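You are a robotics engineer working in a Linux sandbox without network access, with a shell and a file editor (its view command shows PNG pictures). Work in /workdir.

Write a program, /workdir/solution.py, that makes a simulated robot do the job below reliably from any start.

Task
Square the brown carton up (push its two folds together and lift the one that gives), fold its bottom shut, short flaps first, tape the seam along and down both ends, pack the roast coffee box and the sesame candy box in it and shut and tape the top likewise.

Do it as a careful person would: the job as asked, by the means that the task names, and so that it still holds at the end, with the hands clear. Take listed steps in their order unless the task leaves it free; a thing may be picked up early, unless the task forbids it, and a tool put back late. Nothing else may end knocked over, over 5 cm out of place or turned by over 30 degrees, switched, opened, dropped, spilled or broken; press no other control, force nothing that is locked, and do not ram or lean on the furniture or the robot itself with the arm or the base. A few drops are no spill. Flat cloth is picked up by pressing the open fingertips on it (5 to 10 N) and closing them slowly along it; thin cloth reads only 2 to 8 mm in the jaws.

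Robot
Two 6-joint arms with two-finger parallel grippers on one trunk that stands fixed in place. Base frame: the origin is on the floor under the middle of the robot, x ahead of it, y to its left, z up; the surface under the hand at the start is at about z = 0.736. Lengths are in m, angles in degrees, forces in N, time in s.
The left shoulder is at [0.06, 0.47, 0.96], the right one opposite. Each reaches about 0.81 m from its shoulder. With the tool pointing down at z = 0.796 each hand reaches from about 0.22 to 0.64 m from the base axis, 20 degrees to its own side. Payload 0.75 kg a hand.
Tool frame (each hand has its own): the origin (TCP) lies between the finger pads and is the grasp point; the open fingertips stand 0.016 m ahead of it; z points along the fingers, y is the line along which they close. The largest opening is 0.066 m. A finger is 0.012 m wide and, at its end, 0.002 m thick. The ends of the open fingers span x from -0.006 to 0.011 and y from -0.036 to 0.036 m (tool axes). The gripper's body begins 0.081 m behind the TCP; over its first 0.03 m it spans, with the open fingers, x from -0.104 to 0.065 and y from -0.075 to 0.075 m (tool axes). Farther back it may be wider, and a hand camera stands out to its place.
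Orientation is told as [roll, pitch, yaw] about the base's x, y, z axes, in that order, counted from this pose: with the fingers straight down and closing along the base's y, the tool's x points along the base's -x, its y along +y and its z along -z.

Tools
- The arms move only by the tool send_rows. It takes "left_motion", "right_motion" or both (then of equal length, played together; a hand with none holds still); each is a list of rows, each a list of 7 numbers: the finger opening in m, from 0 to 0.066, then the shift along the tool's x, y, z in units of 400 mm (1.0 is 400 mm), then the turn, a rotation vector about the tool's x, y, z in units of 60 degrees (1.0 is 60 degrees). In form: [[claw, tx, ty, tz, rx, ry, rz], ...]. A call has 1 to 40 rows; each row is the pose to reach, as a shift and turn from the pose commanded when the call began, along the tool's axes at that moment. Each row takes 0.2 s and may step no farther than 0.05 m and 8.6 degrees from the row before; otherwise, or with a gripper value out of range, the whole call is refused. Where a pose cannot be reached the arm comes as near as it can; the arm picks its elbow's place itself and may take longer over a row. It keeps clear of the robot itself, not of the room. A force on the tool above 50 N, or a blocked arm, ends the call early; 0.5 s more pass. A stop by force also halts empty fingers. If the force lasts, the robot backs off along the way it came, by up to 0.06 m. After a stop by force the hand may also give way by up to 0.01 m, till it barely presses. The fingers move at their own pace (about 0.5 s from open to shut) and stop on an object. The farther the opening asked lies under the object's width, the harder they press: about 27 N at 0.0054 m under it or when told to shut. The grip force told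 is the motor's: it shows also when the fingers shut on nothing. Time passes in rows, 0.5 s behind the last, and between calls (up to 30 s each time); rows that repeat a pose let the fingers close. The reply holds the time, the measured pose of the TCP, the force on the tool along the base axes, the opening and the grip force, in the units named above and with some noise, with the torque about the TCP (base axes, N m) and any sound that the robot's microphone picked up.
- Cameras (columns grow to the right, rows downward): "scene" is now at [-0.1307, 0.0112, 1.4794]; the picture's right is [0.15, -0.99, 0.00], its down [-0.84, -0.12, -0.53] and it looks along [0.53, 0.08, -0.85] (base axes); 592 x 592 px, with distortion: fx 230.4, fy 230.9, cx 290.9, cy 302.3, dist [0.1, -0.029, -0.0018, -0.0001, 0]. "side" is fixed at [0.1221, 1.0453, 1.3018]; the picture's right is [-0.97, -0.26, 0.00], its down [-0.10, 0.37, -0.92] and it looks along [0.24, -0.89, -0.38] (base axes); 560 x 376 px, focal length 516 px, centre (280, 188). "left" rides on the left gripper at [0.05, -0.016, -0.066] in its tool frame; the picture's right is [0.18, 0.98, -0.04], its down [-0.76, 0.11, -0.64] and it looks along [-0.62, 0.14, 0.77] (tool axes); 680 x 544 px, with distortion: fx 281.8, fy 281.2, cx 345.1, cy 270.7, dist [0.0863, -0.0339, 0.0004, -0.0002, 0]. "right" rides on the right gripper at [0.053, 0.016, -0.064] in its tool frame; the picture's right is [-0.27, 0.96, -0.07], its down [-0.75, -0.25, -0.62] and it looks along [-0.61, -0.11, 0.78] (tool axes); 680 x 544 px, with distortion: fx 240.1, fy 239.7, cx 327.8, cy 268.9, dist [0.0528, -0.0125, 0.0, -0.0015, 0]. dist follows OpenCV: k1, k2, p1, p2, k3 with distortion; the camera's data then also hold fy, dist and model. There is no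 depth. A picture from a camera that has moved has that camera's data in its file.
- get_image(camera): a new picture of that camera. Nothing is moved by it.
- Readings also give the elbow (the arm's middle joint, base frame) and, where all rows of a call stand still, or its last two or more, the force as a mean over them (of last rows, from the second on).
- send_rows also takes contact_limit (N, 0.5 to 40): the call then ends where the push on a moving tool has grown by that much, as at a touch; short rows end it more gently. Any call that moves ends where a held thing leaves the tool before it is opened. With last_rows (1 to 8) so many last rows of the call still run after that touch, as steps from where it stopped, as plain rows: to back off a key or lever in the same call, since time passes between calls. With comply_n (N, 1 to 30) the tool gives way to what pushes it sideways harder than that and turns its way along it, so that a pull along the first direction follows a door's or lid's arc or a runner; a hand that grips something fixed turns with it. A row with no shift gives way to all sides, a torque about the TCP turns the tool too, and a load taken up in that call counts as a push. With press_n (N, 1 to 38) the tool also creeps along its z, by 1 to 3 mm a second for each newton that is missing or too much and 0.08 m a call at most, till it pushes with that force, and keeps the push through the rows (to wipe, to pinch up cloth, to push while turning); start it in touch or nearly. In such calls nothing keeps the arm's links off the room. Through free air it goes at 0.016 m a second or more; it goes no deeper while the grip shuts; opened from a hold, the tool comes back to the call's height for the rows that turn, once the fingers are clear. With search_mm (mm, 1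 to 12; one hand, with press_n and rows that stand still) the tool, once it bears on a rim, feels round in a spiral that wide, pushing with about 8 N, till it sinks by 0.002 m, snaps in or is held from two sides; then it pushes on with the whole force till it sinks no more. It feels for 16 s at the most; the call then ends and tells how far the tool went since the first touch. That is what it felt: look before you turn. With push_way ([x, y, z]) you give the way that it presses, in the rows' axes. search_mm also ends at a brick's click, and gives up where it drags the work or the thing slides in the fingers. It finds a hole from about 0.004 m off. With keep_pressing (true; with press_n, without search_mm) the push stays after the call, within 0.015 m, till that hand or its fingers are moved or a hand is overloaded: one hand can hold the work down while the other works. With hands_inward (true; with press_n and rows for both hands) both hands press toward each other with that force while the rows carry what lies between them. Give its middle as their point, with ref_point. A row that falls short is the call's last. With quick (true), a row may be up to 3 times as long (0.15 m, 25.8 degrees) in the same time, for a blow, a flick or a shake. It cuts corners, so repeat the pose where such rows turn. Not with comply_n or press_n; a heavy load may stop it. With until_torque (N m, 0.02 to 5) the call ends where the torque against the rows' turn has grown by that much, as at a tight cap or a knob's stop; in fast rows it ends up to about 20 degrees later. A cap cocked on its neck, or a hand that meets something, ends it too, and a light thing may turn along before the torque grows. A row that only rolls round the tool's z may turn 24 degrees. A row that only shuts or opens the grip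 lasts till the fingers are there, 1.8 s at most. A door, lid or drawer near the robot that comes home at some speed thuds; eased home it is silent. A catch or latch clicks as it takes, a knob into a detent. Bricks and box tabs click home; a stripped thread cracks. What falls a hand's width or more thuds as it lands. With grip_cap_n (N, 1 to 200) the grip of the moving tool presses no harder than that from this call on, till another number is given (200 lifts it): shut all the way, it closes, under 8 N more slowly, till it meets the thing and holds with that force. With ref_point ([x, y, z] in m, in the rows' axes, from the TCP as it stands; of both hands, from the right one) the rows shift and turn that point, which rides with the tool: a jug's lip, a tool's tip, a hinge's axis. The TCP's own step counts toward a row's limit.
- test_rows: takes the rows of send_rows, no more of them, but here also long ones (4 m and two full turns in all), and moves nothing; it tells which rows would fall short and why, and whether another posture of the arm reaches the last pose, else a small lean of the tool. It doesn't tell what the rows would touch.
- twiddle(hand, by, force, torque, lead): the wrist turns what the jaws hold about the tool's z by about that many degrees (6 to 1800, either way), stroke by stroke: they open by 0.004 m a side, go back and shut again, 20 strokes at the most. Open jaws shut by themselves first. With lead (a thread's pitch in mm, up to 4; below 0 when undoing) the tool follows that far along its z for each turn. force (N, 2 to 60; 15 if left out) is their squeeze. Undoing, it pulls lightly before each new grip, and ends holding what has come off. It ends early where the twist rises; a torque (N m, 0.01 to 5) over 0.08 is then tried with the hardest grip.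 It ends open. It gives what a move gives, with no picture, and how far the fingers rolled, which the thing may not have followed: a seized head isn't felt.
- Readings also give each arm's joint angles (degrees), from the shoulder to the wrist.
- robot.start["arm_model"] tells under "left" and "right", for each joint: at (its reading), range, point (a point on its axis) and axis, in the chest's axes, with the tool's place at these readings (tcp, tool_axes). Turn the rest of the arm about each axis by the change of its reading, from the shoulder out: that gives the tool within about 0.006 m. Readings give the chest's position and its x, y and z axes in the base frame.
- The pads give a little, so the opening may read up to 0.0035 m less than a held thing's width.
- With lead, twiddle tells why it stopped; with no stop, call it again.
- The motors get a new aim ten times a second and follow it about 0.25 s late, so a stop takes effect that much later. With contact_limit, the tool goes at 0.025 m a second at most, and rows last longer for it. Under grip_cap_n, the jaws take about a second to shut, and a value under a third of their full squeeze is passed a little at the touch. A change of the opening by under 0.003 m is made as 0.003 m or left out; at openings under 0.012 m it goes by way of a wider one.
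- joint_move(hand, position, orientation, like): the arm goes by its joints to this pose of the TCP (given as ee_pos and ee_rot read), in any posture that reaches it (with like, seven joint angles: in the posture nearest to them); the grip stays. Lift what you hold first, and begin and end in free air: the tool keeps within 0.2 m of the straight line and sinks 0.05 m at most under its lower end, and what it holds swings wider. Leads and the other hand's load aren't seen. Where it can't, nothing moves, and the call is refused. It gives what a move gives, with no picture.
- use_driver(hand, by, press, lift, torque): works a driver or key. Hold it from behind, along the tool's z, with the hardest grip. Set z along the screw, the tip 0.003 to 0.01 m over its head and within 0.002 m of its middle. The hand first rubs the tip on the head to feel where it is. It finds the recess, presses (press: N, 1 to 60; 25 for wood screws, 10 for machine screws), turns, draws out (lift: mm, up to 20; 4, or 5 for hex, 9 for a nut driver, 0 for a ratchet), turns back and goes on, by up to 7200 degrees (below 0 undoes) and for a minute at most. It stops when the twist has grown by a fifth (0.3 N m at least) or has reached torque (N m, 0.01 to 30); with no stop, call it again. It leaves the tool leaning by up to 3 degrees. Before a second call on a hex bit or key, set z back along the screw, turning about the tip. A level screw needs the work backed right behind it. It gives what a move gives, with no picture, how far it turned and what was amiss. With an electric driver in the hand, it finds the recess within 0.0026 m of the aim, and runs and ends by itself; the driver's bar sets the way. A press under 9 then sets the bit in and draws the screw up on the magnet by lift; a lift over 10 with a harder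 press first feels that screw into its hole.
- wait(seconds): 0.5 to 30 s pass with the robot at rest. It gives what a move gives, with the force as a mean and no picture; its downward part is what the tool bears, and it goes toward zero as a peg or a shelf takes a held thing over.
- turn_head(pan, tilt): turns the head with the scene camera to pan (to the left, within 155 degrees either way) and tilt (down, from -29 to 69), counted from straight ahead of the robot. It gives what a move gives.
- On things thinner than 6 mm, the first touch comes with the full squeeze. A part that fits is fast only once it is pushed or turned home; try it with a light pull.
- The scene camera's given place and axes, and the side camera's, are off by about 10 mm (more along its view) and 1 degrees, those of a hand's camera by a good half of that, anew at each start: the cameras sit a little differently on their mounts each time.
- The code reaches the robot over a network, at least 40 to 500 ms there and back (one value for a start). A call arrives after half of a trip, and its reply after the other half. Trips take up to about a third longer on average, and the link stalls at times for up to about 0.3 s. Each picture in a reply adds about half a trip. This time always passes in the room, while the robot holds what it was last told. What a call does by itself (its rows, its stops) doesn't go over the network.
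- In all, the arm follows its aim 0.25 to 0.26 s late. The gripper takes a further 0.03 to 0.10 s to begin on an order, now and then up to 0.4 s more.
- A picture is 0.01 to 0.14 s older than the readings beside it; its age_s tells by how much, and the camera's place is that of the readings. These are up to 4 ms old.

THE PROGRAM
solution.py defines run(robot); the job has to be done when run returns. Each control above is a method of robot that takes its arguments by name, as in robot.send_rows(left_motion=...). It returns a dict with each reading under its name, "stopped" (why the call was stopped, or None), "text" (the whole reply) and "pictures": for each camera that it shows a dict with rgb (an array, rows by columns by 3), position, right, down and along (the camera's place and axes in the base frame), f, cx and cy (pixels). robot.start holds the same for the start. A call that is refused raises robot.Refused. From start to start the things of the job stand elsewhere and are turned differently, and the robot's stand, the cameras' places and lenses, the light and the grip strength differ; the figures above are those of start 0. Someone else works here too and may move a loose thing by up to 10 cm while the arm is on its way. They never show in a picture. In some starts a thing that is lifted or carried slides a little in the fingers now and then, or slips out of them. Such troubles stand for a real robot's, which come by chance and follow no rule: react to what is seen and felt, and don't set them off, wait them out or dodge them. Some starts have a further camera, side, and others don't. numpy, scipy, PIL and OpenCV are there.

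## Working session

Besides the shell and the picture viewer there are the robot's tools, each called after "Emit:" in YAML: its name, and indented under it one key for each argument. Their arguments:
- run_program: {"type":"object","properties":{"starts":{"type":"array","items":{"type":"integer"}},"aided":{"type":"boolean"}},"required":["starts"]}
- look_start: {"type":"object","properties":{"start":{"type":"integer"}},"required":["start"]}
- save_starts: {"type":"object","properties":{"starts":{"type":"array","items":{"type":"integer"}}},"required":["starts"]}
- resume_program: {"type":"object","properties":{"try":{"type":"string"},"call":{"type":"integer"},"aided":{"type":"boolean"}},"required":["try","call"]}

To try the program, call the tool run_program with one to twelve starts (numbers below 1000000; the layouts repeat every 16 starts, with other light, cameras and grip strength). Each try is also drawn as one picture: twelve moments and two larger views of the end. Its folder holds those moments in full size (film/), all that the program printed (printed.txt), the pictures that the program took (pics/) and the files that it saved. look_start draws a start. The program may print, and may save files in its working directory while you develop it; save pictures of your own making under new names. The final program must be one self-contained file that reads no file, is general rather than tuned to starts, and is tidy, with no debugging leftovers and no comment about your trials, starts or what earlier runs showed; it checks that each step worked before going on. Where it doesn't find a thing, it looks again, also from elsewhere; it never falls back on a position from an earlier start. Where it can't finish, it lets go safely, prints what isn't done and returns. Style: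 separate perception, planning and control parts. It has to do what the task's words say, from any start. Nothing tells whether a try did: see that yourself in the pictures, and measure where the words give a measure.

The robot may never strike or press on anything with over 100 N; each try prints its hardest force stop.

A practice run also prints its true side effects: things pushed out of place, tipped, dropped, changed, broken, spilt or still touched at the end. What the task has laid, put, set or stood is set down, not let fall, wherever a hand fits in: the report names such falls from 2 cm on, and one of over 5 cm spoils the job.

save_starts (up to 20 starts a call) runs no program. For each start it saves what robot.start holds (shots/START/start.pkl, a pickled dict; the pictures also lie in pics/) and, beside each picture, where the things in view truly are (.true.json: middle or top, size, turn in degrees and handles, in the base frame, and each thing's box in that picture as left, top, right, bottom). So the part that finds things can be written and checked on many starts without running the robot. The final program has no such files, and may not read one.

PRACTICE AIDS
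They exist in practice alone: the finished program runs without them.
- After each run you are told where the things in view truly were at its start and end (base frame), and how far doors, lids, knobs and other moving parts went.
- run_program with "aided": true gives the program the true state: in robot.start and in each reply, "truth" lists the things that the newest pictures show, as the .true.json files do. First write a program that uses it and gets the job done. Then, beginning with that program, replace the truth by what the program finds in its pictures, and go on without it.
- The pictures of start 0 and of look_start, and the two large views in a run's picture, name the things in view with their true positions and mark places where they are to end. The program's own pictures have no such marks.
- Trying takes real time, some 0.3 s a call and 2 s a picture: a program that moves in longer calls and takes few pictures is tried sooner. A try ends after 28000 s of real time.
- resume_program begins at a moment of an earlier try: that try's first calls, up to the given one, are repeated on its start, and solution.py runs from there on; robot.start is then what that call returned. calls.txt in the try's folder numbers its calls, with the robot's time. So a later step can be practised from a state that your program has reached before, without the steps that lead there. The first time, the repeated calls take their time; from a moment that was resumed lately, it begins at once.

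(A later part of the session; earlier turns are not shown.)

Emit:
run_program:
  starts: [262,263,264,265,266,267,268,269,270,271,272,273]

```text
start 262: the program ran to its end; ended at 1124 s after 694 calls; force stops 0; side effects: none; picture: runs/129_start262/film.png
truly, at the start (base frame, m): brown carton middle [0.5, -0.165, 0.733], turned -107.0 degrees; roast coffee box middle [0.357, 0.103, 0.76], turned 47.0 degrees; brown carton inside top [0.457, -0.152, 0.81], turned -107.0 degrees; sesame candy box middle [0.501, 0.174, 0.751], turned -91.0 degrees; brown carton left bottom flap middle [0.429, -0.107, 0.739], turned to 0.0 degrees (shut 90.0, open 0.0); brown carton back bottom flap middle [0.371, -0.282, 0.742], turned to 0.0 degrees (shut 90.0, open 0.0); brown carton front bottom flap middle [0.415, -0.139, 0.733], turned to 0.0 degrees (shut 90.0, open 0.0); brown carton back wall middle [0.456, -0.309, 0.742], turned to 178.0 degrees (shut 90.0, open 0.0); brown carton left wall middle [0.51, -0.132, 0.739], turned to 2.0 degrees (shut 90.0, open 0.0); brown carton back top flap middle [0.541, -0.335, 0.742], turned to 0.0 degrees (shut 90.0, open 0.0); brown carton front top flap middle [0.585, -0.191, 0.733], turned to 0.0 degrees (shut 90.0, open 0.0); brown carton left top flap middle [0.591, -0.157, 0.739], turned to 0.0 degrees (shut 90.0, open 0.0); red tape gun middle [0.518, -0.534, 0.76], turned -2.0 degrees
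truly, at the end (base frame, m): brown carton middle [0.352, -0.129, 0.783], turned 154.0 degrees; roast coffee box middle [0.328, -0.023, 0.767], turned 65.0 degrees; brown carton inside top [0.385, -0.06, 0.739], turned 154.0 degrees; sesame candy box middle [0.395, -0.055, 0.756], turned -116.0 degrees; red tape gun middle [0.524, -0.549, 0.76], turned 3.0 degrees
truly, parts that move: brown carton left bottom flap turns from 90 (shut) to 0 (open) degrees: 0 at the start, -4.9 to 100 on the way, 89.7 at the end; brown carton back bottom flap turns from 90 (shut) to 0 (open) degrees: 0 at the start, -25.9 to 90.5 on the way, 90 at the end; brown carton front bottom flap turns from 90 (shut) to 0 (open) degrees: 0 at the start, -83.6 to 90.3 on the way, 90 at the end; brown carton back wall turns from 90 (shut) to 0 (open) degrees: 178 at the start, 45 to 178 on the way, 92.4 at the end; brown carton left wall turns from 90 (shut) to 0 (open) degrees: 2 at the start, 2 to 135 on the way, 87.6 at the end; brown carton back top flap turns from 90 (shut) to 0 (open) degrees: 0 at the start, -26 to 90.5 on the way, 90.3 at the end; brown carton front top flap turns from 90 (shut) to 0 (open) degrees: 0 at the start, -83.6 to 90.3 on the way, 90.3 at the end; brown carton left top flap turns from 90 (shut) to 0 (open) degrees: 0 at the start, -1 to 107.1 on the way, 90 at the end
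The carton is packed, shut and taped.

start 263: the program ran to its end; ended at 1764 s after 1090 calls; force stops 0; side effects: none; picture: runs/129_start263/film.png
truly, at the start (base frame, m): brown carton middle [0.405, -0.184, 0.744], turned -79.0 degrees; roast coffee box middle [0.41, 0.041, 0.774], turned -62.0 degrees; brown carton inside top [0.361, -0.193, 0.821], turned -79.0 degrees; sesame candy box middle [0.589, -0.058, 0.764], turned -98.0 degrees; brown carton left wall middle [0.398, -0.15, 0.751], turned to 2.0 degrees (shut 90.0, open 0.0); brown carton back wall middle [0.433, -0.332, 0.753], turned to 178.0 degrees (shut 90.0, open 0.0); brown carton left bottom flap middle [0.315, -0.166, 0.751], turned to 0.0 degrees (shut 90.0, open 0.0); brown carton left top flap middle [0.482, -0.134, 0.751], turned to 0.0 degrees (shut 90.0, open 0.0); brown carton back top flap middle [0.52, -0.315, 0.753], turned to 0.0 degrees (shut 90.0, open 0.0); brown carton back bottom flap middle [0.346, -0.348, 0.753], turned to 0.0 degrees (shut 90.0, open 0.0); brown carton front bottom flap middle [0.318, -0.201, 0.744], turned to 0.0 degrees (shut 90.0, open 0.0); brown carton front top flap middle [0.492, -0.168, 0.744], turned to 0.0 degrees (shut 90.0, open 0.0); red tape gun middle [0.482, -0.599, 0.771], turned -38.0 degrees; carton leaflet middle [0.807, -0.316, 0.875], turned -95.0 degrees
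truly, at the end (base frame, m): brown carton middle [0.366, -0.154, 0.795], turned 152.0 degrees; roast coffee box middle [0.342, -0.051, 0.782], turned -118.0 degrees; sesame candy box middle [0.416, -0.093, 0.769], turned -117.0 degrees; red tape gun middle [0.499, -0.591, 0.771], turned -35.0 degrees
truly, parts that move: brown carton left wall turns from 90 (shut) to 0 (open) degrees: 2 at the start, 2 to 135 on the way, 88.3 at the end; brown carton back wall turns from 90 (shut) to 0 (open) degrees: 178 at the start, 45 to 178 on the way, 91.7 at the end; brown carton left bottom flap turns from 90 (shut) to 0 (open) degrees: 0 at the start, -5.1 to 102.2 on the way, 89.7 at the end; brown carton left top flap turns from 90 (shut) to 0 (open) degrees: 0 at the start, -0.6 to 103.6 on the way, 90 at the end; brown carton back top flap turns from 90 (shut) to 0 (open) degrees: 0 at the start, -23.7 to 90.6 on the way, 90.3 at the end; brown carton back bottom flap turns from 90 (shut) to 0 (open) degrees: 0 at the start, -21.7 to 90.7 on the way, 90 at the end; brown carton front bottom flap turns from 90 (shut) to 0 (open) degrees: 0 at the start, -82.1 to 90.3 on the way, 90 at the end; brown carton front top flap turns from 90 (shut) to 0 (open) degrees: 0 at the start, -82.2 to 90.3 on the way, 90.3 at the end
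Trying again, because the seam is not taped all along
Trying again, because stopped in row 1 (right hand): the held thing left the tool; the commanded pose is now the measured one
Trying again, because the far end is not taped
Trying again, because the far end is not taped
Trying again, because stopped in row 1 (right hand): the held thing left the tool; the commanded pose is now the measured one
The carton is packed, shut and taped.

start 264: the program ran to its end; ended at 1309 s after 803 calls; force stops 0; side effects: none; picture: runs/129_start264/film.png
truly, at the start (base frame, m): roast coffee box middle [0.484, 0.013, 0.759], turned -1.0 degrees; brown carton inside top [0.312, -0.149, 0.809], turned -106.0 degrees; sesame candy box middle [0.359, 0.098, 0.75], turned 5.0 degrees; brown carton back top flap middle [0.399, -0.329, 0.742], turned to 0.0 degrees (shut 90.0, open 0.0); brown carton back wall middle [0.313, -0.305, 0.742], turned to 178.0 degrees (shut 90.0, open 0.0); brown carton front top flap middle [0.44, -0.185, 0.733], turned to 0.0 degrees (shut 90.0, open 0.0); red tape gun middle [0.355, -0.547, 0.76], turned 5.0 degrees; carton leaflet middle [0.701, -0.285, 0.864], turned -92.0 degrees; brown carton left top flap middle [0.446, -0.15, 0.739], turned to 0.0 degrees (shut 90.0, open 0.0); brown carton back bottom flap middle [0.228, -0.281, 0.742], turned to 0.0 degrees (shut 90.0, open 0.0); yellow lantern pane middle [0.415, 0.898, 0.789], turned -93.0 degrees; brown carton left wall middle [0.364, -0.127, 0.739], turned to 2.0 degrees (shut 90.0, open 0.0); red lantern pane middle [0.474, 0.895, 0.789], turned -93.0 degrees; green lantern pane middle [0.525, 0.893, 0.789], turned -93.0 degrees; brown carton front bottom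 flap middle [0.269, -0.136, 0.733], turned to 0.0 degrees (shut 90.0, open 0.0); brown carton left bottom flap middle [0.283, -0.104, 0.739], turned to 0.0 degrees (shut 90.0, open 0.0)
truly, at the end (base frame, m): brown carton middle [0.37, -0.141, 0.783], turned 156.0 degrees; roast coffee box middle [0.343, -0.041, 0.766], turned -112.0 degrees; brown carton inside top [0.402, -0.071, 0.739], turned 156.0 degrees; sesame candy box middle [0.419, -0.074, 0.755], turned -112.0 degrees; red tape gun middle [0.351, -0.543, 0.76], turned 6.0 degrees
truly, parts that move: brown carton back top flap turns from 90 (shut) to 0 (open) degrees: 0 at the start, -26.5 to 90.5 on the way, 90.3 at the end; brown carton back wall turns from 90 (shut) to 0 (open) degrees: 178 at the start, 45 to 178 on the way, 92.5 at the end; brown carton front top flap turns from 90 (shut) to 0 (open) degrees: 0 at the start, -82.8 to 90.3 on the way, 90.3 at the end; brown carton left top flap turns from 90 (shut) to 0 (open) degrees: 0 at the start, -0.2 to 102.9 on the way, 90 at the end; brown carton back bottom flap turns from 90 (shut) to 0 (open) degrees: 0 at the start, -24.1 to 90.7 on the way, 90 at the end; brown carton left wall turns from 90 (shut) to 0 (open) degrees: 2 at the start, 2 to 135 on the way, 87.5 at the end; brown carton front bottom flap turns from 90 (shut) to 0 (open) degrees: 0 at the start, -83.5 to 90.3 on the way, 90 at the end; brown carton left bottom flap turns from 90 (shut) to 0 (open) degrees: 0 at the start, -5 to 104.9 on the way, 89.7 at the end
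Trying again, because the seam is not taped all along
The carton is packed, shut and taped.

start 265: the program ran to its end; ended at 1182 s after 707 calls; force stops 0; side effects: none; picture: runs/129_start265/film.png
truly, at the start (base frame, m): brown carton middle [0.375, -0.104, 0.739], turned -29.0 degrees; roast coffee box middle [0.578, 0.057, 0.766], turned 120.0 degrees; brown carton inside top [0.353, -0.143, 0.816], turned -29.0 degrees; sesame candy box middle [0.268, 0.178, 0.757], turned -150.0 degrees; brown carton back bottom flap middle [0.463, -0.254, 0.749], turned to 0.0 degrees (shut 90.0, open 0.0); brown carton back wall middle [0.506, -0.176, 0.749], turned to 178.0 degrees (shut 90.0, open 0.0); brown carton front bottom flap middle [0.332, -0.182, 0.739], turned to 0.0 degrees (shut 90.0, open 0.0); brown carton left bottom flap middle [0.303, -0.161, 0.746], turned to 0.0 degrees (shut 90.0, open 0.0); brown carton back top flap middle [0.549, -0.098, 0.749], turned to 0.0 degrees (shut 90.0, open 0.0); brown carton left wall middle [0.344, -0.087, 0.746], turned to 2.0 degrees (shut 90.0, open 0.0); brown carton left top flap middle [0.385, -0.012, 0.746], turned to 0.0 degrees (shut 90.0, open 0.0); brown carton front top flap middle [0.418, -0.026, 0.739], turned to 0.0 degrees (shut 90.0, open 0.0); red tape gun middle [0.465, -0.517, 0.767], turned 56.0 degrees; carton leaflet middle [0.756, -0.085, 0.87], turned -85.0 degrees
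truly, at the end (base frame, m): brown carton middle [0.355, -0.141, 0.79], turned 155.0 degrees; roast coffee box middle [0.326, -0.047, 0.773], turned 66.0 degrees; brown carton inside top [0.388, -0.071, 0.745], turned 155.0 degrees; sesame candy box middle [0.403, -0.07, 0.762], turned -114.0 degrees; red tape gun middle [0.469, -0.522, 0.767], turned 55.0 degrees
truly, parts that move: brown carton back bottom flap turns from 90 (shut) to 0 (open) degrees: 0 at the start, -25.4 to 90.5 on the way, 90 at the end; brown carton back wall turns from 90 (shut) to 0 (open) degrees: 178 at the start, 45 to 178 on the way, 92.5 at the end; brown carton front bottom flap turns from 90 (shut) to 0 (open) degrees: 0 at the start, -83 to 90.3 on the way, 90 at the end; brown carton left bottom flap turns from 90 (shut) to 0 (open) degrees: 0 at the start, -5 to 102.8 on the way, 89.7 at the end; brown carton back top flap turns from 90 (shut) to 0 (open) degrees: 0 at the start, -26.3 to 90.5 on the way, 90.3 at the end; brown carton left wall turns from 90 (shut) to 0 (open) degrees: 2 at the start, 2 to 135 on the way, 87.5 at the end; brown carton left top flap turns from 90 (shut) to 0 (open) degrees: 0 at the start, -1.1 to 104 on the way, 90 at the end; brown carton front top flap turns from 90 (shut) to 0 (open) degrees: 0 at the start, -83.2 to 90.3 on the way, 90.3 at the end
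Trying again, because the fingers missed the roast coffee box
The carton is packed, shut and taped.

start 266: the program ran to its end; ended at 1030 s after 631 calls; force stops 0; side effects: none; picture: runs/129_start266/film.png
truly, at the start (base frame, m): brown carton middle [0.313, 0.001, 0.746], turned -93.0 degrees; roast coffee box middle [0.466, 0.203, 0.773], turned -127.0 degrees; brown carton inside top [0.269, 0.003, 0.823], turned -93.0 degrees; sesame candy box middle [0.344, 0.19, 0.764], turned -109.0 degrees; brown carton back wall middle [0.306, -0.149, 0.756], turned to 178.0 degrees (shut 90.0, open 0.0); brown carton back top flap middle [0.395, -0.153, 0.756], turned to 0.0 degrees (shut 90.0, open 0.0); brown carton back bottom flap middle [0.217, -0.145, 0.756], turned to 0.0 degrees (shut 90.0, open 0.0); brown carton front top flap middle [0.402, -0.004, 0.746], turned to 0.0 degrees (shut 90.0, open 0.0); brown carton left wall middle [0.315, 0.036, 0.753], turned to 2.0 degrees (shut 90.0, open 0.0); brown carton left top flap middle [0.4, 0.032, 0.753], turned to 0.0 degrees (shut 90.0, open 0.0); brown carton front bottom flap middle [0.225, 0.005, 0.746], turned to 0.0 degrees (shut 90.0, open 0.0); brown carton left bottom flap middle [0.23, 0.04, 0.753], turned to 0.0 degrees (shut 90.0, open 0.0); carton leaflet middle [0.656, -0.028, 0.877], turned -97.0 degrees
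truly, at the end (base frame, m): brown carton middle [0.366, -0.145, 0.797], turned 151.0 degrees; roast coffee box middle [0.346, -0.04, 0.781], turned 62.0 degrees; brown carton inside top [0.403, -0.077, 0.752], turned 151.0 degrees; sesame candy box middle [0.415, -0.077, 0.769], turned -118.0 degrees; red tape gun middle [0.497, -0.459, 0.774], turned -24.0 degrees
truly, parts that move: brown carton back wall turns from 90 (shut) to 0 (open) degrees: 178 at the start, 45 to 178 on the way, 92.5 at the end; brown carton back top flap turns from 90 (shut) to 0 (open) degrees: 0 at the start, -26.6 to 90.5 on the way, 90.3 at the end; brown carton back bottom flap turns from 90 (shut) to 0 (open) degrees: 0 at the start, -25.1 to 90.8 on the way, 90 at the end; brown carton front top flap turns from 90 (shut) to 0 (open) degrees: 0 at the start, -82.9 to 90.3 on the way, 90.3 at the end; brown carton left wall turns from 90 (shut) to 0 (open) degrees: 2 at the start, 2 to 135 on the way, 87.5 at the end; brown carton left top flap turns from 90 (shut) to 0 (open) degrees: 0 at the start, 0 to 104.5 on the way, 90 at the end; brown carton front bottom flap turns from 90 (shut) to 0 (open) degrees: 0 at the start, -82.8 to 90.3 on the way, 90 at the end; brown carton left bottom flap turns from 90 (shut) to 0 (open) degrees: 0 at the start, -5 to 102.4 on the way, 89.7 at the end
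The carton is packed, shut and taped.

start 267: the program ran to its end; ended at 1118 s after 696 calls; force stops 0; side effects: none; picture: runs/129_start267/film.png
truly, at the start (base frame, m): brown carton middle [0.49, -0.175, 0.734], turned -79.0 degrees; roast coffee box middle [0.435, 0.082, 0.763], turned 145.0 degrees; brown carton inside top [0.446, -0.183, 0.81], turned -79.0 degrees; sesame candy box middle [0.325, 0.111, 0.752], turned 56.0 degrees; brown carton left bottom flap middle [0.4, -0.156, 0.74], turned to 0.0 degrees (shut 90.0, open 0.0); brown carton front bottom flap middle [0.403, -0.191, 0.734], turned to 0.0 degrees (shut 90.0, open 0.0); brown carton left wall middle [0.483, -0.14, 0.74], turned to 2.0 degrees (shut 90.0, open 0.0); brown carton back bottom flap middle [0.43, -0.338, 0.743], turned to 0.0 degrees (shut 90.0, open 0.0); brown carton back wall middle [0.517, -0.322, 0.743], turned to 178.0 degrees (shut 90.0, open 0.0); brown carton left top flap middle [0.567, -0.124, 0.74], turned to 0.0 degrees (shut 90.0, open 0.0); brown carton front top flap middle [0.577, -0.158, 0.734], turned to 0.0 degrees (shut 90.0, open 0.0); brown carton back top flap middle [0.605, -0.306, 0.743], turned to 0.0 degrees (shut 90.0, open 0.0); red tape gun middle [0.512, -0.513, 0.761], turned -25.0 degrees
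truly, at the end (base frame, m): brown carton middle [0.373, -0.133, 0.784], turned 156.0 degrees; roast coffee box middle [0.349, -0.038, 0.77], turned 67.0 degrees; brown carton inside top [0.404, -0.063, 0.74], turned 156.0 degrees; sesame candy box middle [0.423, -0.067, 0.758], turned 67.0 degrees; red tape gun middle [0.516, -0.529, 0.761], turned -38.0 degrees
truly, parts that move: brown carton left bottom flap turns from 90 (shut) to 0 (open) degrees: 0 at the start, -5.1 to 104.7 on the way, 89.7 at the end; brown carton front bottom flap turns from 90 (shut) to 0 (open) degrees: 0 at the start, -82.7 to 90.3 on the way, 90 at the end; brown carton left wall turns from 90 (shut) to 0 (open) degrees: 2 at the start, 2 to 135 on the way, 87.4 at the end; brown carton back bottom flap turns from 90 (shut) to 0 (open) degrees: 0 at the start, -21.9 to 90.6 on the way, 90 at the end; brown carton back wall turns from 90 (shut) to 0 (open) degrees: 178 at the start, 45 to 178 on the way, 92.6 at the end; brown carton left top flap turns from 90 (shut) to 0 (open) degrees: 0 at the start, -0.6 to 104.2 on the way, 90 at the end; brown carton front top flap turns from 90 (shut) to 0 (open) degrees: 0 at the start, -82.1 to 90.3 on the way, 90.3 at the end; brown carton back top flap turns from 90 (shut) to 0 (open) degrees: 0 at the start, -24.3 to 90.5 on the way, 90.3 at the end
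The carton is packed, shut and taped.

start 268: the program ran to its end; ended at 1428 s after 799 calls; force stops 0; side effects: none; picture: runs/129_start268/film.png
truly, at the start (base frame, m): roast coffee box middle [0.406, 0.014, 0.776], turned 104.0 degrees; brown carton inside top [0.577, -0.158, 0.824], turned 177.0 degrees; sesame candy box middle [0.517, 0.035, 0.766], turned 172.0 degrees; brown carton right top flap middle [0.386, -0.279, 0.75], turned to -0.0 degrees (shut 90.0, open 0.0); brown carton right wall middle [0.39, -0.194, 0.75], turned to 2.0 degrees (shut 90.0, open 0.0); brown carton back top flap middle [0.421, -0.284, 0.756], turned to 0.0 degrees (shut 90.0, open 0.0); brown carton back wall middle [0.425, -0.196, 0.756], turned to 178.0 degrees (shut 90.0, open 0.0); brown carton right bottom flap middle [0.394, -0.109, 0.75], turned to -0.0 degrees (shut 90.0, open 0.0); brown carton back bottom flap middle [0.429, -0.107, 0.756], turned to 0.0 degrees (shut 90.0, open 0.0); brown carton front top flap middle [0.571, -0.291, 0.747], turned to 0.0 degrees (shut 90.0, open 0.0); brown carton left top flap middle [0.606, -0.289, 0.754], turned to 0.0 degrees (shut 90.0, open 0.0); brown carton left wall middle [0.61, -0.204, 0.754], turned to 2.0 degrees (shut 90.0, open 0.0); brown carton front bottom flap middle [0.579, -0.114, 0.747], turned to 0.0 degrees (shut 90.0, open 0.0)
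truly, at the end (base frame, m): brown carton middle [0.349, -0.138, 0.798], turned 155.0 degrees; roast coffee box middle [0.315, -0.037, 0.783], turned 70.0 degrees; brown carton inside top [0.382, -0.069, 0.753], turned 155.0 degrees; sesame candy box middle [0.389, -0.071, 0.771], turned 65.0 degrees; red tape gun middle [0.464, -0.618, 0.774], turned -32.0 degrees; yellow lantern pane middle [0.485, 0.833, 0.806], turned -89.0 degrees
truly, parts that move: brown carton right top flap turns from 90 (shut) to 0 (open) degrees: -0 at the start, -0 to 104.1 on the way, 90 at the end; brown carton right wall turns from 90 (shut) to 0 (open) degrees: 2 at the start, 2 to 135 on the way, 87.5 at the end; brown carton back top flap turns from 90 (shut) to 0 (open) degrees: 0 at the start, -27.6 to 90.6 on the way, 90.3 at the end; brown carton back wall turns from 90 (shut) to 0 (open) degrees: 178 at the start, 45 to 178 on the way, 92.5 at the end; brown carton right bottom flap turns from 90 (shut) to 0 (open) degrees: -0 at the start, -0.7 to 101.7 on the way, 89.7 at the end; brown carton back bottom flap turns from 90 (shut) to 0 (open) degrees: 0 at the start, -25.8 to 90.6 on the way, 90 at the end; brown carton front top flap turns from 90 (shut) to 0 (open) degrees: 0 at the start, -82.8 to 90.3 on the way, 90.3 at the end; brown carton left top flap turns from 90 (shut) to 0 (open) degrees: 0 at the start, -0.1 to 100.5 on the way, 90 at the end
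Trying again, because the fingers came down on something
Trying again, because the fingers came down on something
Trying again, because the fingers came down on something
The carton is packed, shut and taped.

start 269: the program ran to its end; ended at 1000 s after 631 calls; force stops 0; side effects: none; picture: runs/129_start269/film.png
truly, at the start (base frame, m): brown carton middle [0.439, 0.001, 0.751], turned -82.0 degrees; roast coffee box middle [0.279, 0.153, 0.779], turned -69.0 degrees; brown carton inside top [0.394, -0.005, 0.828], turned -82.0 degrees; sesame candy box middle [0.445, 0.181, 0.769], turned 12.0 degrees; brown carton back bottom flap middle [0.371, -0.16, 0.76], turned to 0.0 degrees (shut 90.0, open 0.0); brown carton front bottom flap middle [0.351, -0.011, 0.751], turned to 0.0 degrees (shut 90.0, open 0.0); brown carton left bottom flap middle [0.35, 0.024, 0.758], turned to 0.0 degrees (shut 90.0, open 0.0); brown carton back wall middle [0.459, -0.148, 0.76], turned to 178.0 degrees (shut 90.0, open 0.0); brown carton left wall middle [0.434, 0.036, 0.758], turned to 2.0 degrees (shut 90.0, open 0.0); brown carton left top flap middle [0.518, 0.047, 0.758], turned to 0.0 degrees (shut 90.0, open 0.0); brown carton back top flap middle [0.547, -0.135, 0.76], turned to 0.0 degrees (shut 90.0, open 0.0); brown carton front top flap middle [0.527, 0.013, 0.751], turned to 0.0 degrees (shut 90.0, open 0.0)
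truly, at the end (base frame, m): brown carton middle [0.363, -0.145, 0.802], turned 141.0 degrees; roast coffee box middle [0.36, -0.042, 0.786], turned -128.0 degrees; brown carton inside top [0.411, -0.085, 0.757], turned 141.0 degrees; sesame candy box middle [0.427, -0.094, 0.775], turned -127.0 degrees; red tape gun middle [0.446, -0.444, 0.779], turned 41.0 degrees
truly, parts that move: brown carton back bottom flap turns from 90 (shut) to 0 (open) degrees: 0 at the start, -24.2 to 90.6 on the way, 90 at the end; brown carton front bottom flap turns from 90 (shut) to 0 (open) degrees: 0 at the start, -83.6 to 90.3 on the way, 90 at the end; brown carton left bottom flap turns from 90 (shut) to 0 (open) degrees: 0 at the start, -5 to 105.8 on the way, 89.7 at the end; brown carton back wall turns from 90 (shut) to 0 (open) degrees: 178 at the start, 45 to 178 on the way, 92.5 at the end; brown carton left wall turns from 90 (shut) to 0 (open) degrees: 2 at the start, 2 to 135 on the way, 87.5 at the end; brown carton left top flap turns from 90 (shut) to 0 (open) degrees: 0 at the start, -0.1 to 104.3 on the way, 90 at the end; brown carton back top flap turns from 90 (shut) to 0 (open) degrees: 0 at the start, -25.1 to 90.5 on the way, 90.3 at the end; brown carton front top flap turns from 90 (shut) to 0 (open) degrees: 0 at the start, -83.2 to 90.3 on the way, 90.3 at the end
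The carton is packed, shut and taped.

start 270: the program ran to its end; ended at 1145 s after 706 calls; force stops 0; side effects: none; picture: runs/129_start270/film.png
truly, at the start (base frame, m): brown carton middle [0.327, -0.134, 0.738], turned -95.0 degrees; roast coffee box middle [0.301, 0.06, 0.766], turned -4.0 degrees; brown carton inside top [0.282, -0.13, 0.814], turned -95.0 degrees; sesame candy box middle [0.468, -0.005, 0.756], turned -4.0 degrees; brown carton left wall middle [0.33, -0.099, 0.744], turned to 2.0 degrees (shut 90.0, open 0.0); brown carton back top flap middle [0.402, -0.291, 0.747], turned to 0.0 degrees (shut 90.0, open 0.0); brown carton back wall middle [0.314, -0.283, 0.747], turned to 178.0 degrees (shut 90.0, open 0.0); brown carton left top flap middle [0.415, -0.106, 0.744], turned to 0.0 degrees (shut 90.0, open 0.0); brown carton left bottom flap middle [0.245, -0.091, 0.744], turned to 0.0 degrees (shut 90.0, open 0.0); brown carton front top flap middle [0.415, -0.141, 0.738], turned to 0.0 degrees (shut 90.0, open 0.0); brown carton back bottom flap middle [0.225, -0.275, 0.747], turned to 0.0 degrees (shut 90.0, open 0.0); brown carton front bottom flap middle [0.238, -0.126, 0.738], turned to 0.0 degrees (shut 90.0, open 0.0); red tape gun middle [0.432, -0.59, 0.765], turned -2.0 degrees
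truly, at the end (base frame, m): brown carton middle [0.361, -0.146, 0.788], turned 145.0 degrees; roast coffee box middle [0.354, -0.044, 0.773], turned -121.0 degrees; brown carton inside top [0.404, -0.083, 0.744], turned 145.0 degrees; sesame candy box middle [0.422, -0.094, 0.762], turned -123.0 degrees; red tape gun middle [0.441, -0.597, 0.765], turned -8.0 degrees; yellow lantern pane middle [0.443, 0.827, 0.796], turned -90.0 degrees; red lantern pane middle [0.5, 0.827, 0.796], turned -90.0 degrees
truly, parts that move: brown carton left wall turns from 90 (shut) to 0 (open) degrees: 2 at the start, 2 to 135 on the way, 87.5 at the end; brown carton back top flap turns from 90 (shut) to 0 (open) degrees: 0 at the start, -23.5 to 90.5 on the way, 90.3 at the end; brown carton back wall turns from 90 (shut) to 0 (open) degrees: 178 at the start, 45 to 178 on the way, 92.5 at the end; brown carton left top flap turns from 90 (shut) to 0 (open) degrees: 0 at the start, -0.6 to 105.2 on the way, 90 at the end; brown carton left bottom flap turns from 90 (shut) to 0 (open) degrees: 0 at the start, -5.1 to 105 on the way, 89.7 at the end; brown carton front top flap turns from 90 (shut) to 0 (open) degrees: 0 at the start, -81.9 to 90.3 on the way, 90.2 at the end; brown carton back bottom flap turns from 90 (shut) to 0 (open) degrees: 0 at the start, -21.5 to 90.7 on the way, 90 at the end; brown carton front bottom flap turns from 90 (shut) to 0 (open) degrees: 0 at the start, -82.3 to 90.3 on the way, 90 at the end
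The carton is packed, shut and taped.

start 271: the program ran to its end; ended at 636 s after 332 calls; force stops 0; side effects: none; picture: runs/129_start271/film.png
truly, at the start (base frame, m): brown carton middle [0.38, -0.028, 0.747], turned -83.0 degrees; roast coffee box middle [0.384, 0.143, 0.776], turned -139.0 degrees; brown carton inside top [0.335, -0.034, 0.824], turned -83.0 degrees; sesame candy box middle [0.259, 0.225, 0.766], turned 88.0 degrees; brown carton front bottom flap middle [0.292, -0.039, 0.747], turned to 0.0 degrees (shut 90.0, open 0.0); brown carton left bottom flap middle [0.291, -0.004, 0.753], turned to 0.0 degrees (shut 90.0, open 0.0); brown carton left wall middle [0.376, 0.007, 0.753], turned to 2.0 degrees (shut 90.0, open 0.0); brown carton back wall middle [0.398, -0.177, 0.756], turned to 178.0 degrees (shut 90.0, open 0.0); brown carton back bottom flap middle [0.309, -0.188, 0.756], turned to 0.0 degrees (shut 90.0, open 0.0); brown carton front top flap middle [0.468, -0.018, 0.747], turned to 0.0 degrees (shut 90.0, open 0.0); brown carton left top flap middle [0.46, 0.017, 0.753], turned to 0.0 degrees (shut 90.0, open 0.0); brown carton back top flap middle [0.486, -0.167, 0.756], turned to 0.0 degrees (shut 90.0, open 0.0); red tape gun middle [0.509, -0.432, 0.774], turned 60.0 degrees; carton leaflet middle [0.768, -0.03, 0.878], turned -80.0 degrees
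truly, at the end (base frame, m): brown carton middle [0.343, -0.115, 0.872], turned -25.0 degrees; roast coffee box middle [0.343, 0.393, 0.776], turned 165.0 degrees; brown carton inside top [0.376, -0.045, 0.916], turned -25.0 degrees; sesame candy box middle [0.419, 0.527, 0.766], turned -171.0 degrees; red tape gun middle [0.509, -0.432, 0.774], turned 60.0 degrees
truly, parts that move: brown carton front bottom flap turns from 90 (shut) to 0 (open) degrees: 0 at the start, -83.4 to 90.3 on the way, 52.6 at the end; brown carton left bottom flap turns from 90 (shut) to 0 (open) degrees: 0 at the start, -5.1 to 106 on the way, 88.3 at the end; brown carton left wall turns from 90 (shut) to 0 (open) degrees: 2 at the start, 2 to 135 on the way, 88.3 at the end; brown carton back wall turns from 90 (shut) to 0 (open) degrees: 178 at the start, 45 to 178 on the way, 91.7 at the end; brown carton back bottom flap turns from 90 (shut) to 0 (open) degrees: 0 at the start, -24.9 to 90.6 on the way, 52.6 at the end; brown carton front top flap turns from 90 (shut) to 0 (open) degrees: 0 at the start, -2.3 to 1.5 on the way, 0.2 at the end; brown carton left top flap turns from 90 (shut) to 0 (open) degrees: 0 at the start, 0 to 0 on the way, 0 at the end; brown carton back top flap turns from 90 (shut) to 0 (open) degrees: 0 at the start, -0.1 to 5.3 on the way, 1.4 at the end
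Trying again, because the tape gun is out of reach
Trying again, because the tape gun is out of reach
Trying again, because the tape gun is out of reach
Giving up, because the tape gun is out of reach. Not done: tape the bottom; turn the carton over; spread its top flaps; pack the roast coffee box; pack the sesame candy box; fold the top shut; tape the top; put the tape gun back.

start 272: the program ran to its end; ended at 1397 s after 712 calls; force stops 0; side effects: none; picture: runs/129_start272/film.png
truly, at the start (base frame, m): roast coffee box middle [0.576, 0.08, 0.768], turned -14.0 degrees; brown carton inside top [0.383, -0.102, 0.815], turned -113.0 degrees; sesame candy box middle [0.372, 0.085, 0.758], turned -22.0 degrees; brown carton back bottom flap middle [0.284, -0.224, 0.747], turned to 0.0 degrees (shut 90.0, open 0.0); brown carton front bottom flap middle [0.342, -0.085, 0.738], turned to 0.0 degrees (shut 90.0, open 0.0); brown carton left bottom flap middle [0.359, -0.054, 0.744], turned to 0.0 degrees (shut 90.0, open 0.0); brown carton back wall middle [0.366, -0.258, 0.747], turned to 178.0 degrees (shut 90.0, open 0.0); brown carton left wall middle [0.437, -0.087, 0.744], turned to 2.0 degrees (shut 90.0, open 0.0); brown carton right bottom flap middle [0.274, -0.258, 0.741], turned to -0.0 degrees (shut 90.0, open 0.0); brown carton back top flap middle [0.448, -0.292, 0.747], turned to 0.0 degrees (shut 90.0, open 0.0); brown carton front top flap middle [0.506, -0.153, 0.738], turned to 0.0 degrees (shut 90.0, open 0.0); brown carton left top flap middle [0.516, -0.119, 0.744], turned to 0.0 degrees (shut 90.0, open 0.0); yellow lantern pane middle [0.601, 0.911, 0.791], turned -97.0 degrees; red lantern pane middle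 [0.653, 0.905, 0.791], turned -97.0 degrees
truly, at the end (base frame, m): brown carton middle [0.368, -0.142, 0.789], turned 156.0 degrees; roast coffee box middle [0.332, -0.049, 0.776], turned -106.0 degrees; brown carton inside top [0.4, -0.072, 0.744], turned 156.0 degrees; sesame candy box middle [0.425, -0.079, 0.764], turned -112.0 degrees; red tape gun middle [0.414, -0.532, 0.765], turned -29.0 degrees
truly, parts that move: brown carton back bottom flap turns from 90 (shut) to 0 (open) degrees: 0 at the start, -25 to 90.6 on the way, 90 at the end; brown carton front bottom flap turns from 90 (shut) to 0 (open) degrees: 0 at the start, -82.8 to 90.3 on the way, 90 at the end; brown carton left bottom flap turns from 90 (shut) to 0 (open) degrees: 0 at the start, -5 to 105.9 on the way, 89.7 at the end; brown carton back wall turns from 90 (shut) to 0 (open) degrees: 178 at the start, 45 to 178 on the way, 92.5 at the end; brown carton left wall turns from 90 (shut) to 0 (open) degrees: 2 at the start, 2 to 135 on the way, 87.5 at the end; brown carton right bottom flap turns from 90 (shut) to 0 (open) degrees: -0 at the start, -1.1 to 108.2 on the way, 89.7 at the end; brown carton back top flap turns from 90 (shut) to 0 (open) degrees: 0 at the start, -25.9 to 90.5 on the way, 90.3 at the end; brown carton front top flap turns from 90 (shut) to 0 (open) degrees: 0 at the start, -83.1 to 90.3 on the way, 90.3 at the end
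Trying again, because the fingers came down on something
The carton is packed, shut and taped.

start 273: the program ran to its end; ended at 1216 s after 640 calls; force stops 0; side effects: none; picture: runs/129_start273/film.png
truly, at the start (base frame, m): brown carton middle [0.355, -0.009, 0.745], turned -109.0 degrees; roast coffee box middle [0.574, 0.076, 0.774], turned 138.0 degrees; brown carton inside top [0.313, 0.005, 0.821], turned -109.0 degrees; sesame candy box middle [0.395, 0.201, 0.764], turned 95.0 degrees; brown carton back wall middle [0.307, -0.152, 0.754], turned to 178.0 degrees (shut 90.0, open 0.0); brown carton back top flap middle [0.392, -0.18, 0.754], turned to 0.0 degrees (shut 90.0, open 0.0); brown carton back bottom flap middle [0.223, -0.123, 0.754], turned to 0.0 degrees (shut 90.0, open 0.0); brown carton left bottom flap middle [0.286, 0.051, 0.751], turned to 0.0 degrees (shut 90.0, open 0.0); brown carton front top flap middle [0.439, -0.038, 0.745], turned to 0.0 degrees (shut 90.0, open 0.0); brown carton left wall middle [0.366, 0.024, 0.751], turned to 2.0 degrees (shut 90.0, open 0.0); brown carton left top flap middle [0.447, -0.003, 0.751], turned to 0.0 degrees (shut 90.0, open 0.0); brown carton front bottom flap middle [0.271, 0.019, 0.745], turned to 0.0 degrees (shut 90.0, open 0.0); red tape gun middle [0.488, -0.407, 0.772], turned 14.0 degrees
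truly, at the end (base frame, m): brown carton middle [0.363, -0.138, 0.795], turned 154.0 degrees; roast coffee box middle [0.332, -0.034, 0.781], turned 66.0 degrees; brown carton inside top [0.397, -0.069, 0.751], turned 154.0 degrees; sesame candy box middle [0.416, -0.073, 0.769], turned 66.0 degrees; red tape gun middle [0.489, -0.406, 0.772], turned 14.0 degrees
truly, parts that move: brown carton back wall turns from 90 (shut) to 0 (open) degrees: 178 at the start, 45 to 178 on the way, 92.4 at the end; brown carton back top flap turns from 90 (shut) to 0 (open) degrees: 0 at the start, -26.8 to 90.5 on the way, 90.3 at the end; brown carton back bottom flap turns from 90 (shut) to 0 (open) degrees: 0 at the start, -25 to 90.6 on the way, 90 at the end; brown carton left bottom flap turns from 90 (shut) to 0 (open) degrees: 0 at the start, -4.9 to 100.8 on the way, 89.7 at the end; brown carton front top flap turns from 90 (shut) to 0 (open) degrees: 0 at the start, -82.6 to 90.3 on the way, 90.3 at the end; brown carton left wall turns from 90 (shut) to 0 (open) degrees: 2 at the start, 2 to 135 on the way, 87.6 at the end; brown carton left top flap turns from 90 (shut) to 0 (open) degrees: 0 at the start, -0.3 to 103.8 on the way, 90 at the end; brown carton front bottom flap turns from 90 (shut) to 0 (open) degrees: 0 at the start, -82.6 to 90.3 on the way, 90 at the end
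The carton is packed, shut and taped.
```

```bash
cd /workdir; ls; ls src; wc -l src/*.py solution.py; ls runs | tail -15
```

```text
__pycache__
dev
pics
runs
shots
solution.py
src
src_074
src_080
src_082
src_085
src_094
src_102
src_110
src_111
src_114
src_119
src_121
src_123
src_124
src_129
start0
view
a_geometry.py
b_shapes.py
c_vision.py
d_calibration.py
e_planning.py
f_poses.py
g_control.py
h_job.py
   232 src/a_geometry.py
   181 src/b_shapes.py
   488 src/c_vision.py
    55 src/d_calibration.py
   201 src/e_planning.py
   407 src/f_poses.py
   288 src/g_control.py
   994 src/h_job.py
  2846 solution.py
  5692 total
126_start259
127_start259
128_start259
129_start262
129_start263
129_start264
129_start265
129_start266
129_start267
129_start268
129_start269
129_start270
129_start271
129_start272
129_start273
```

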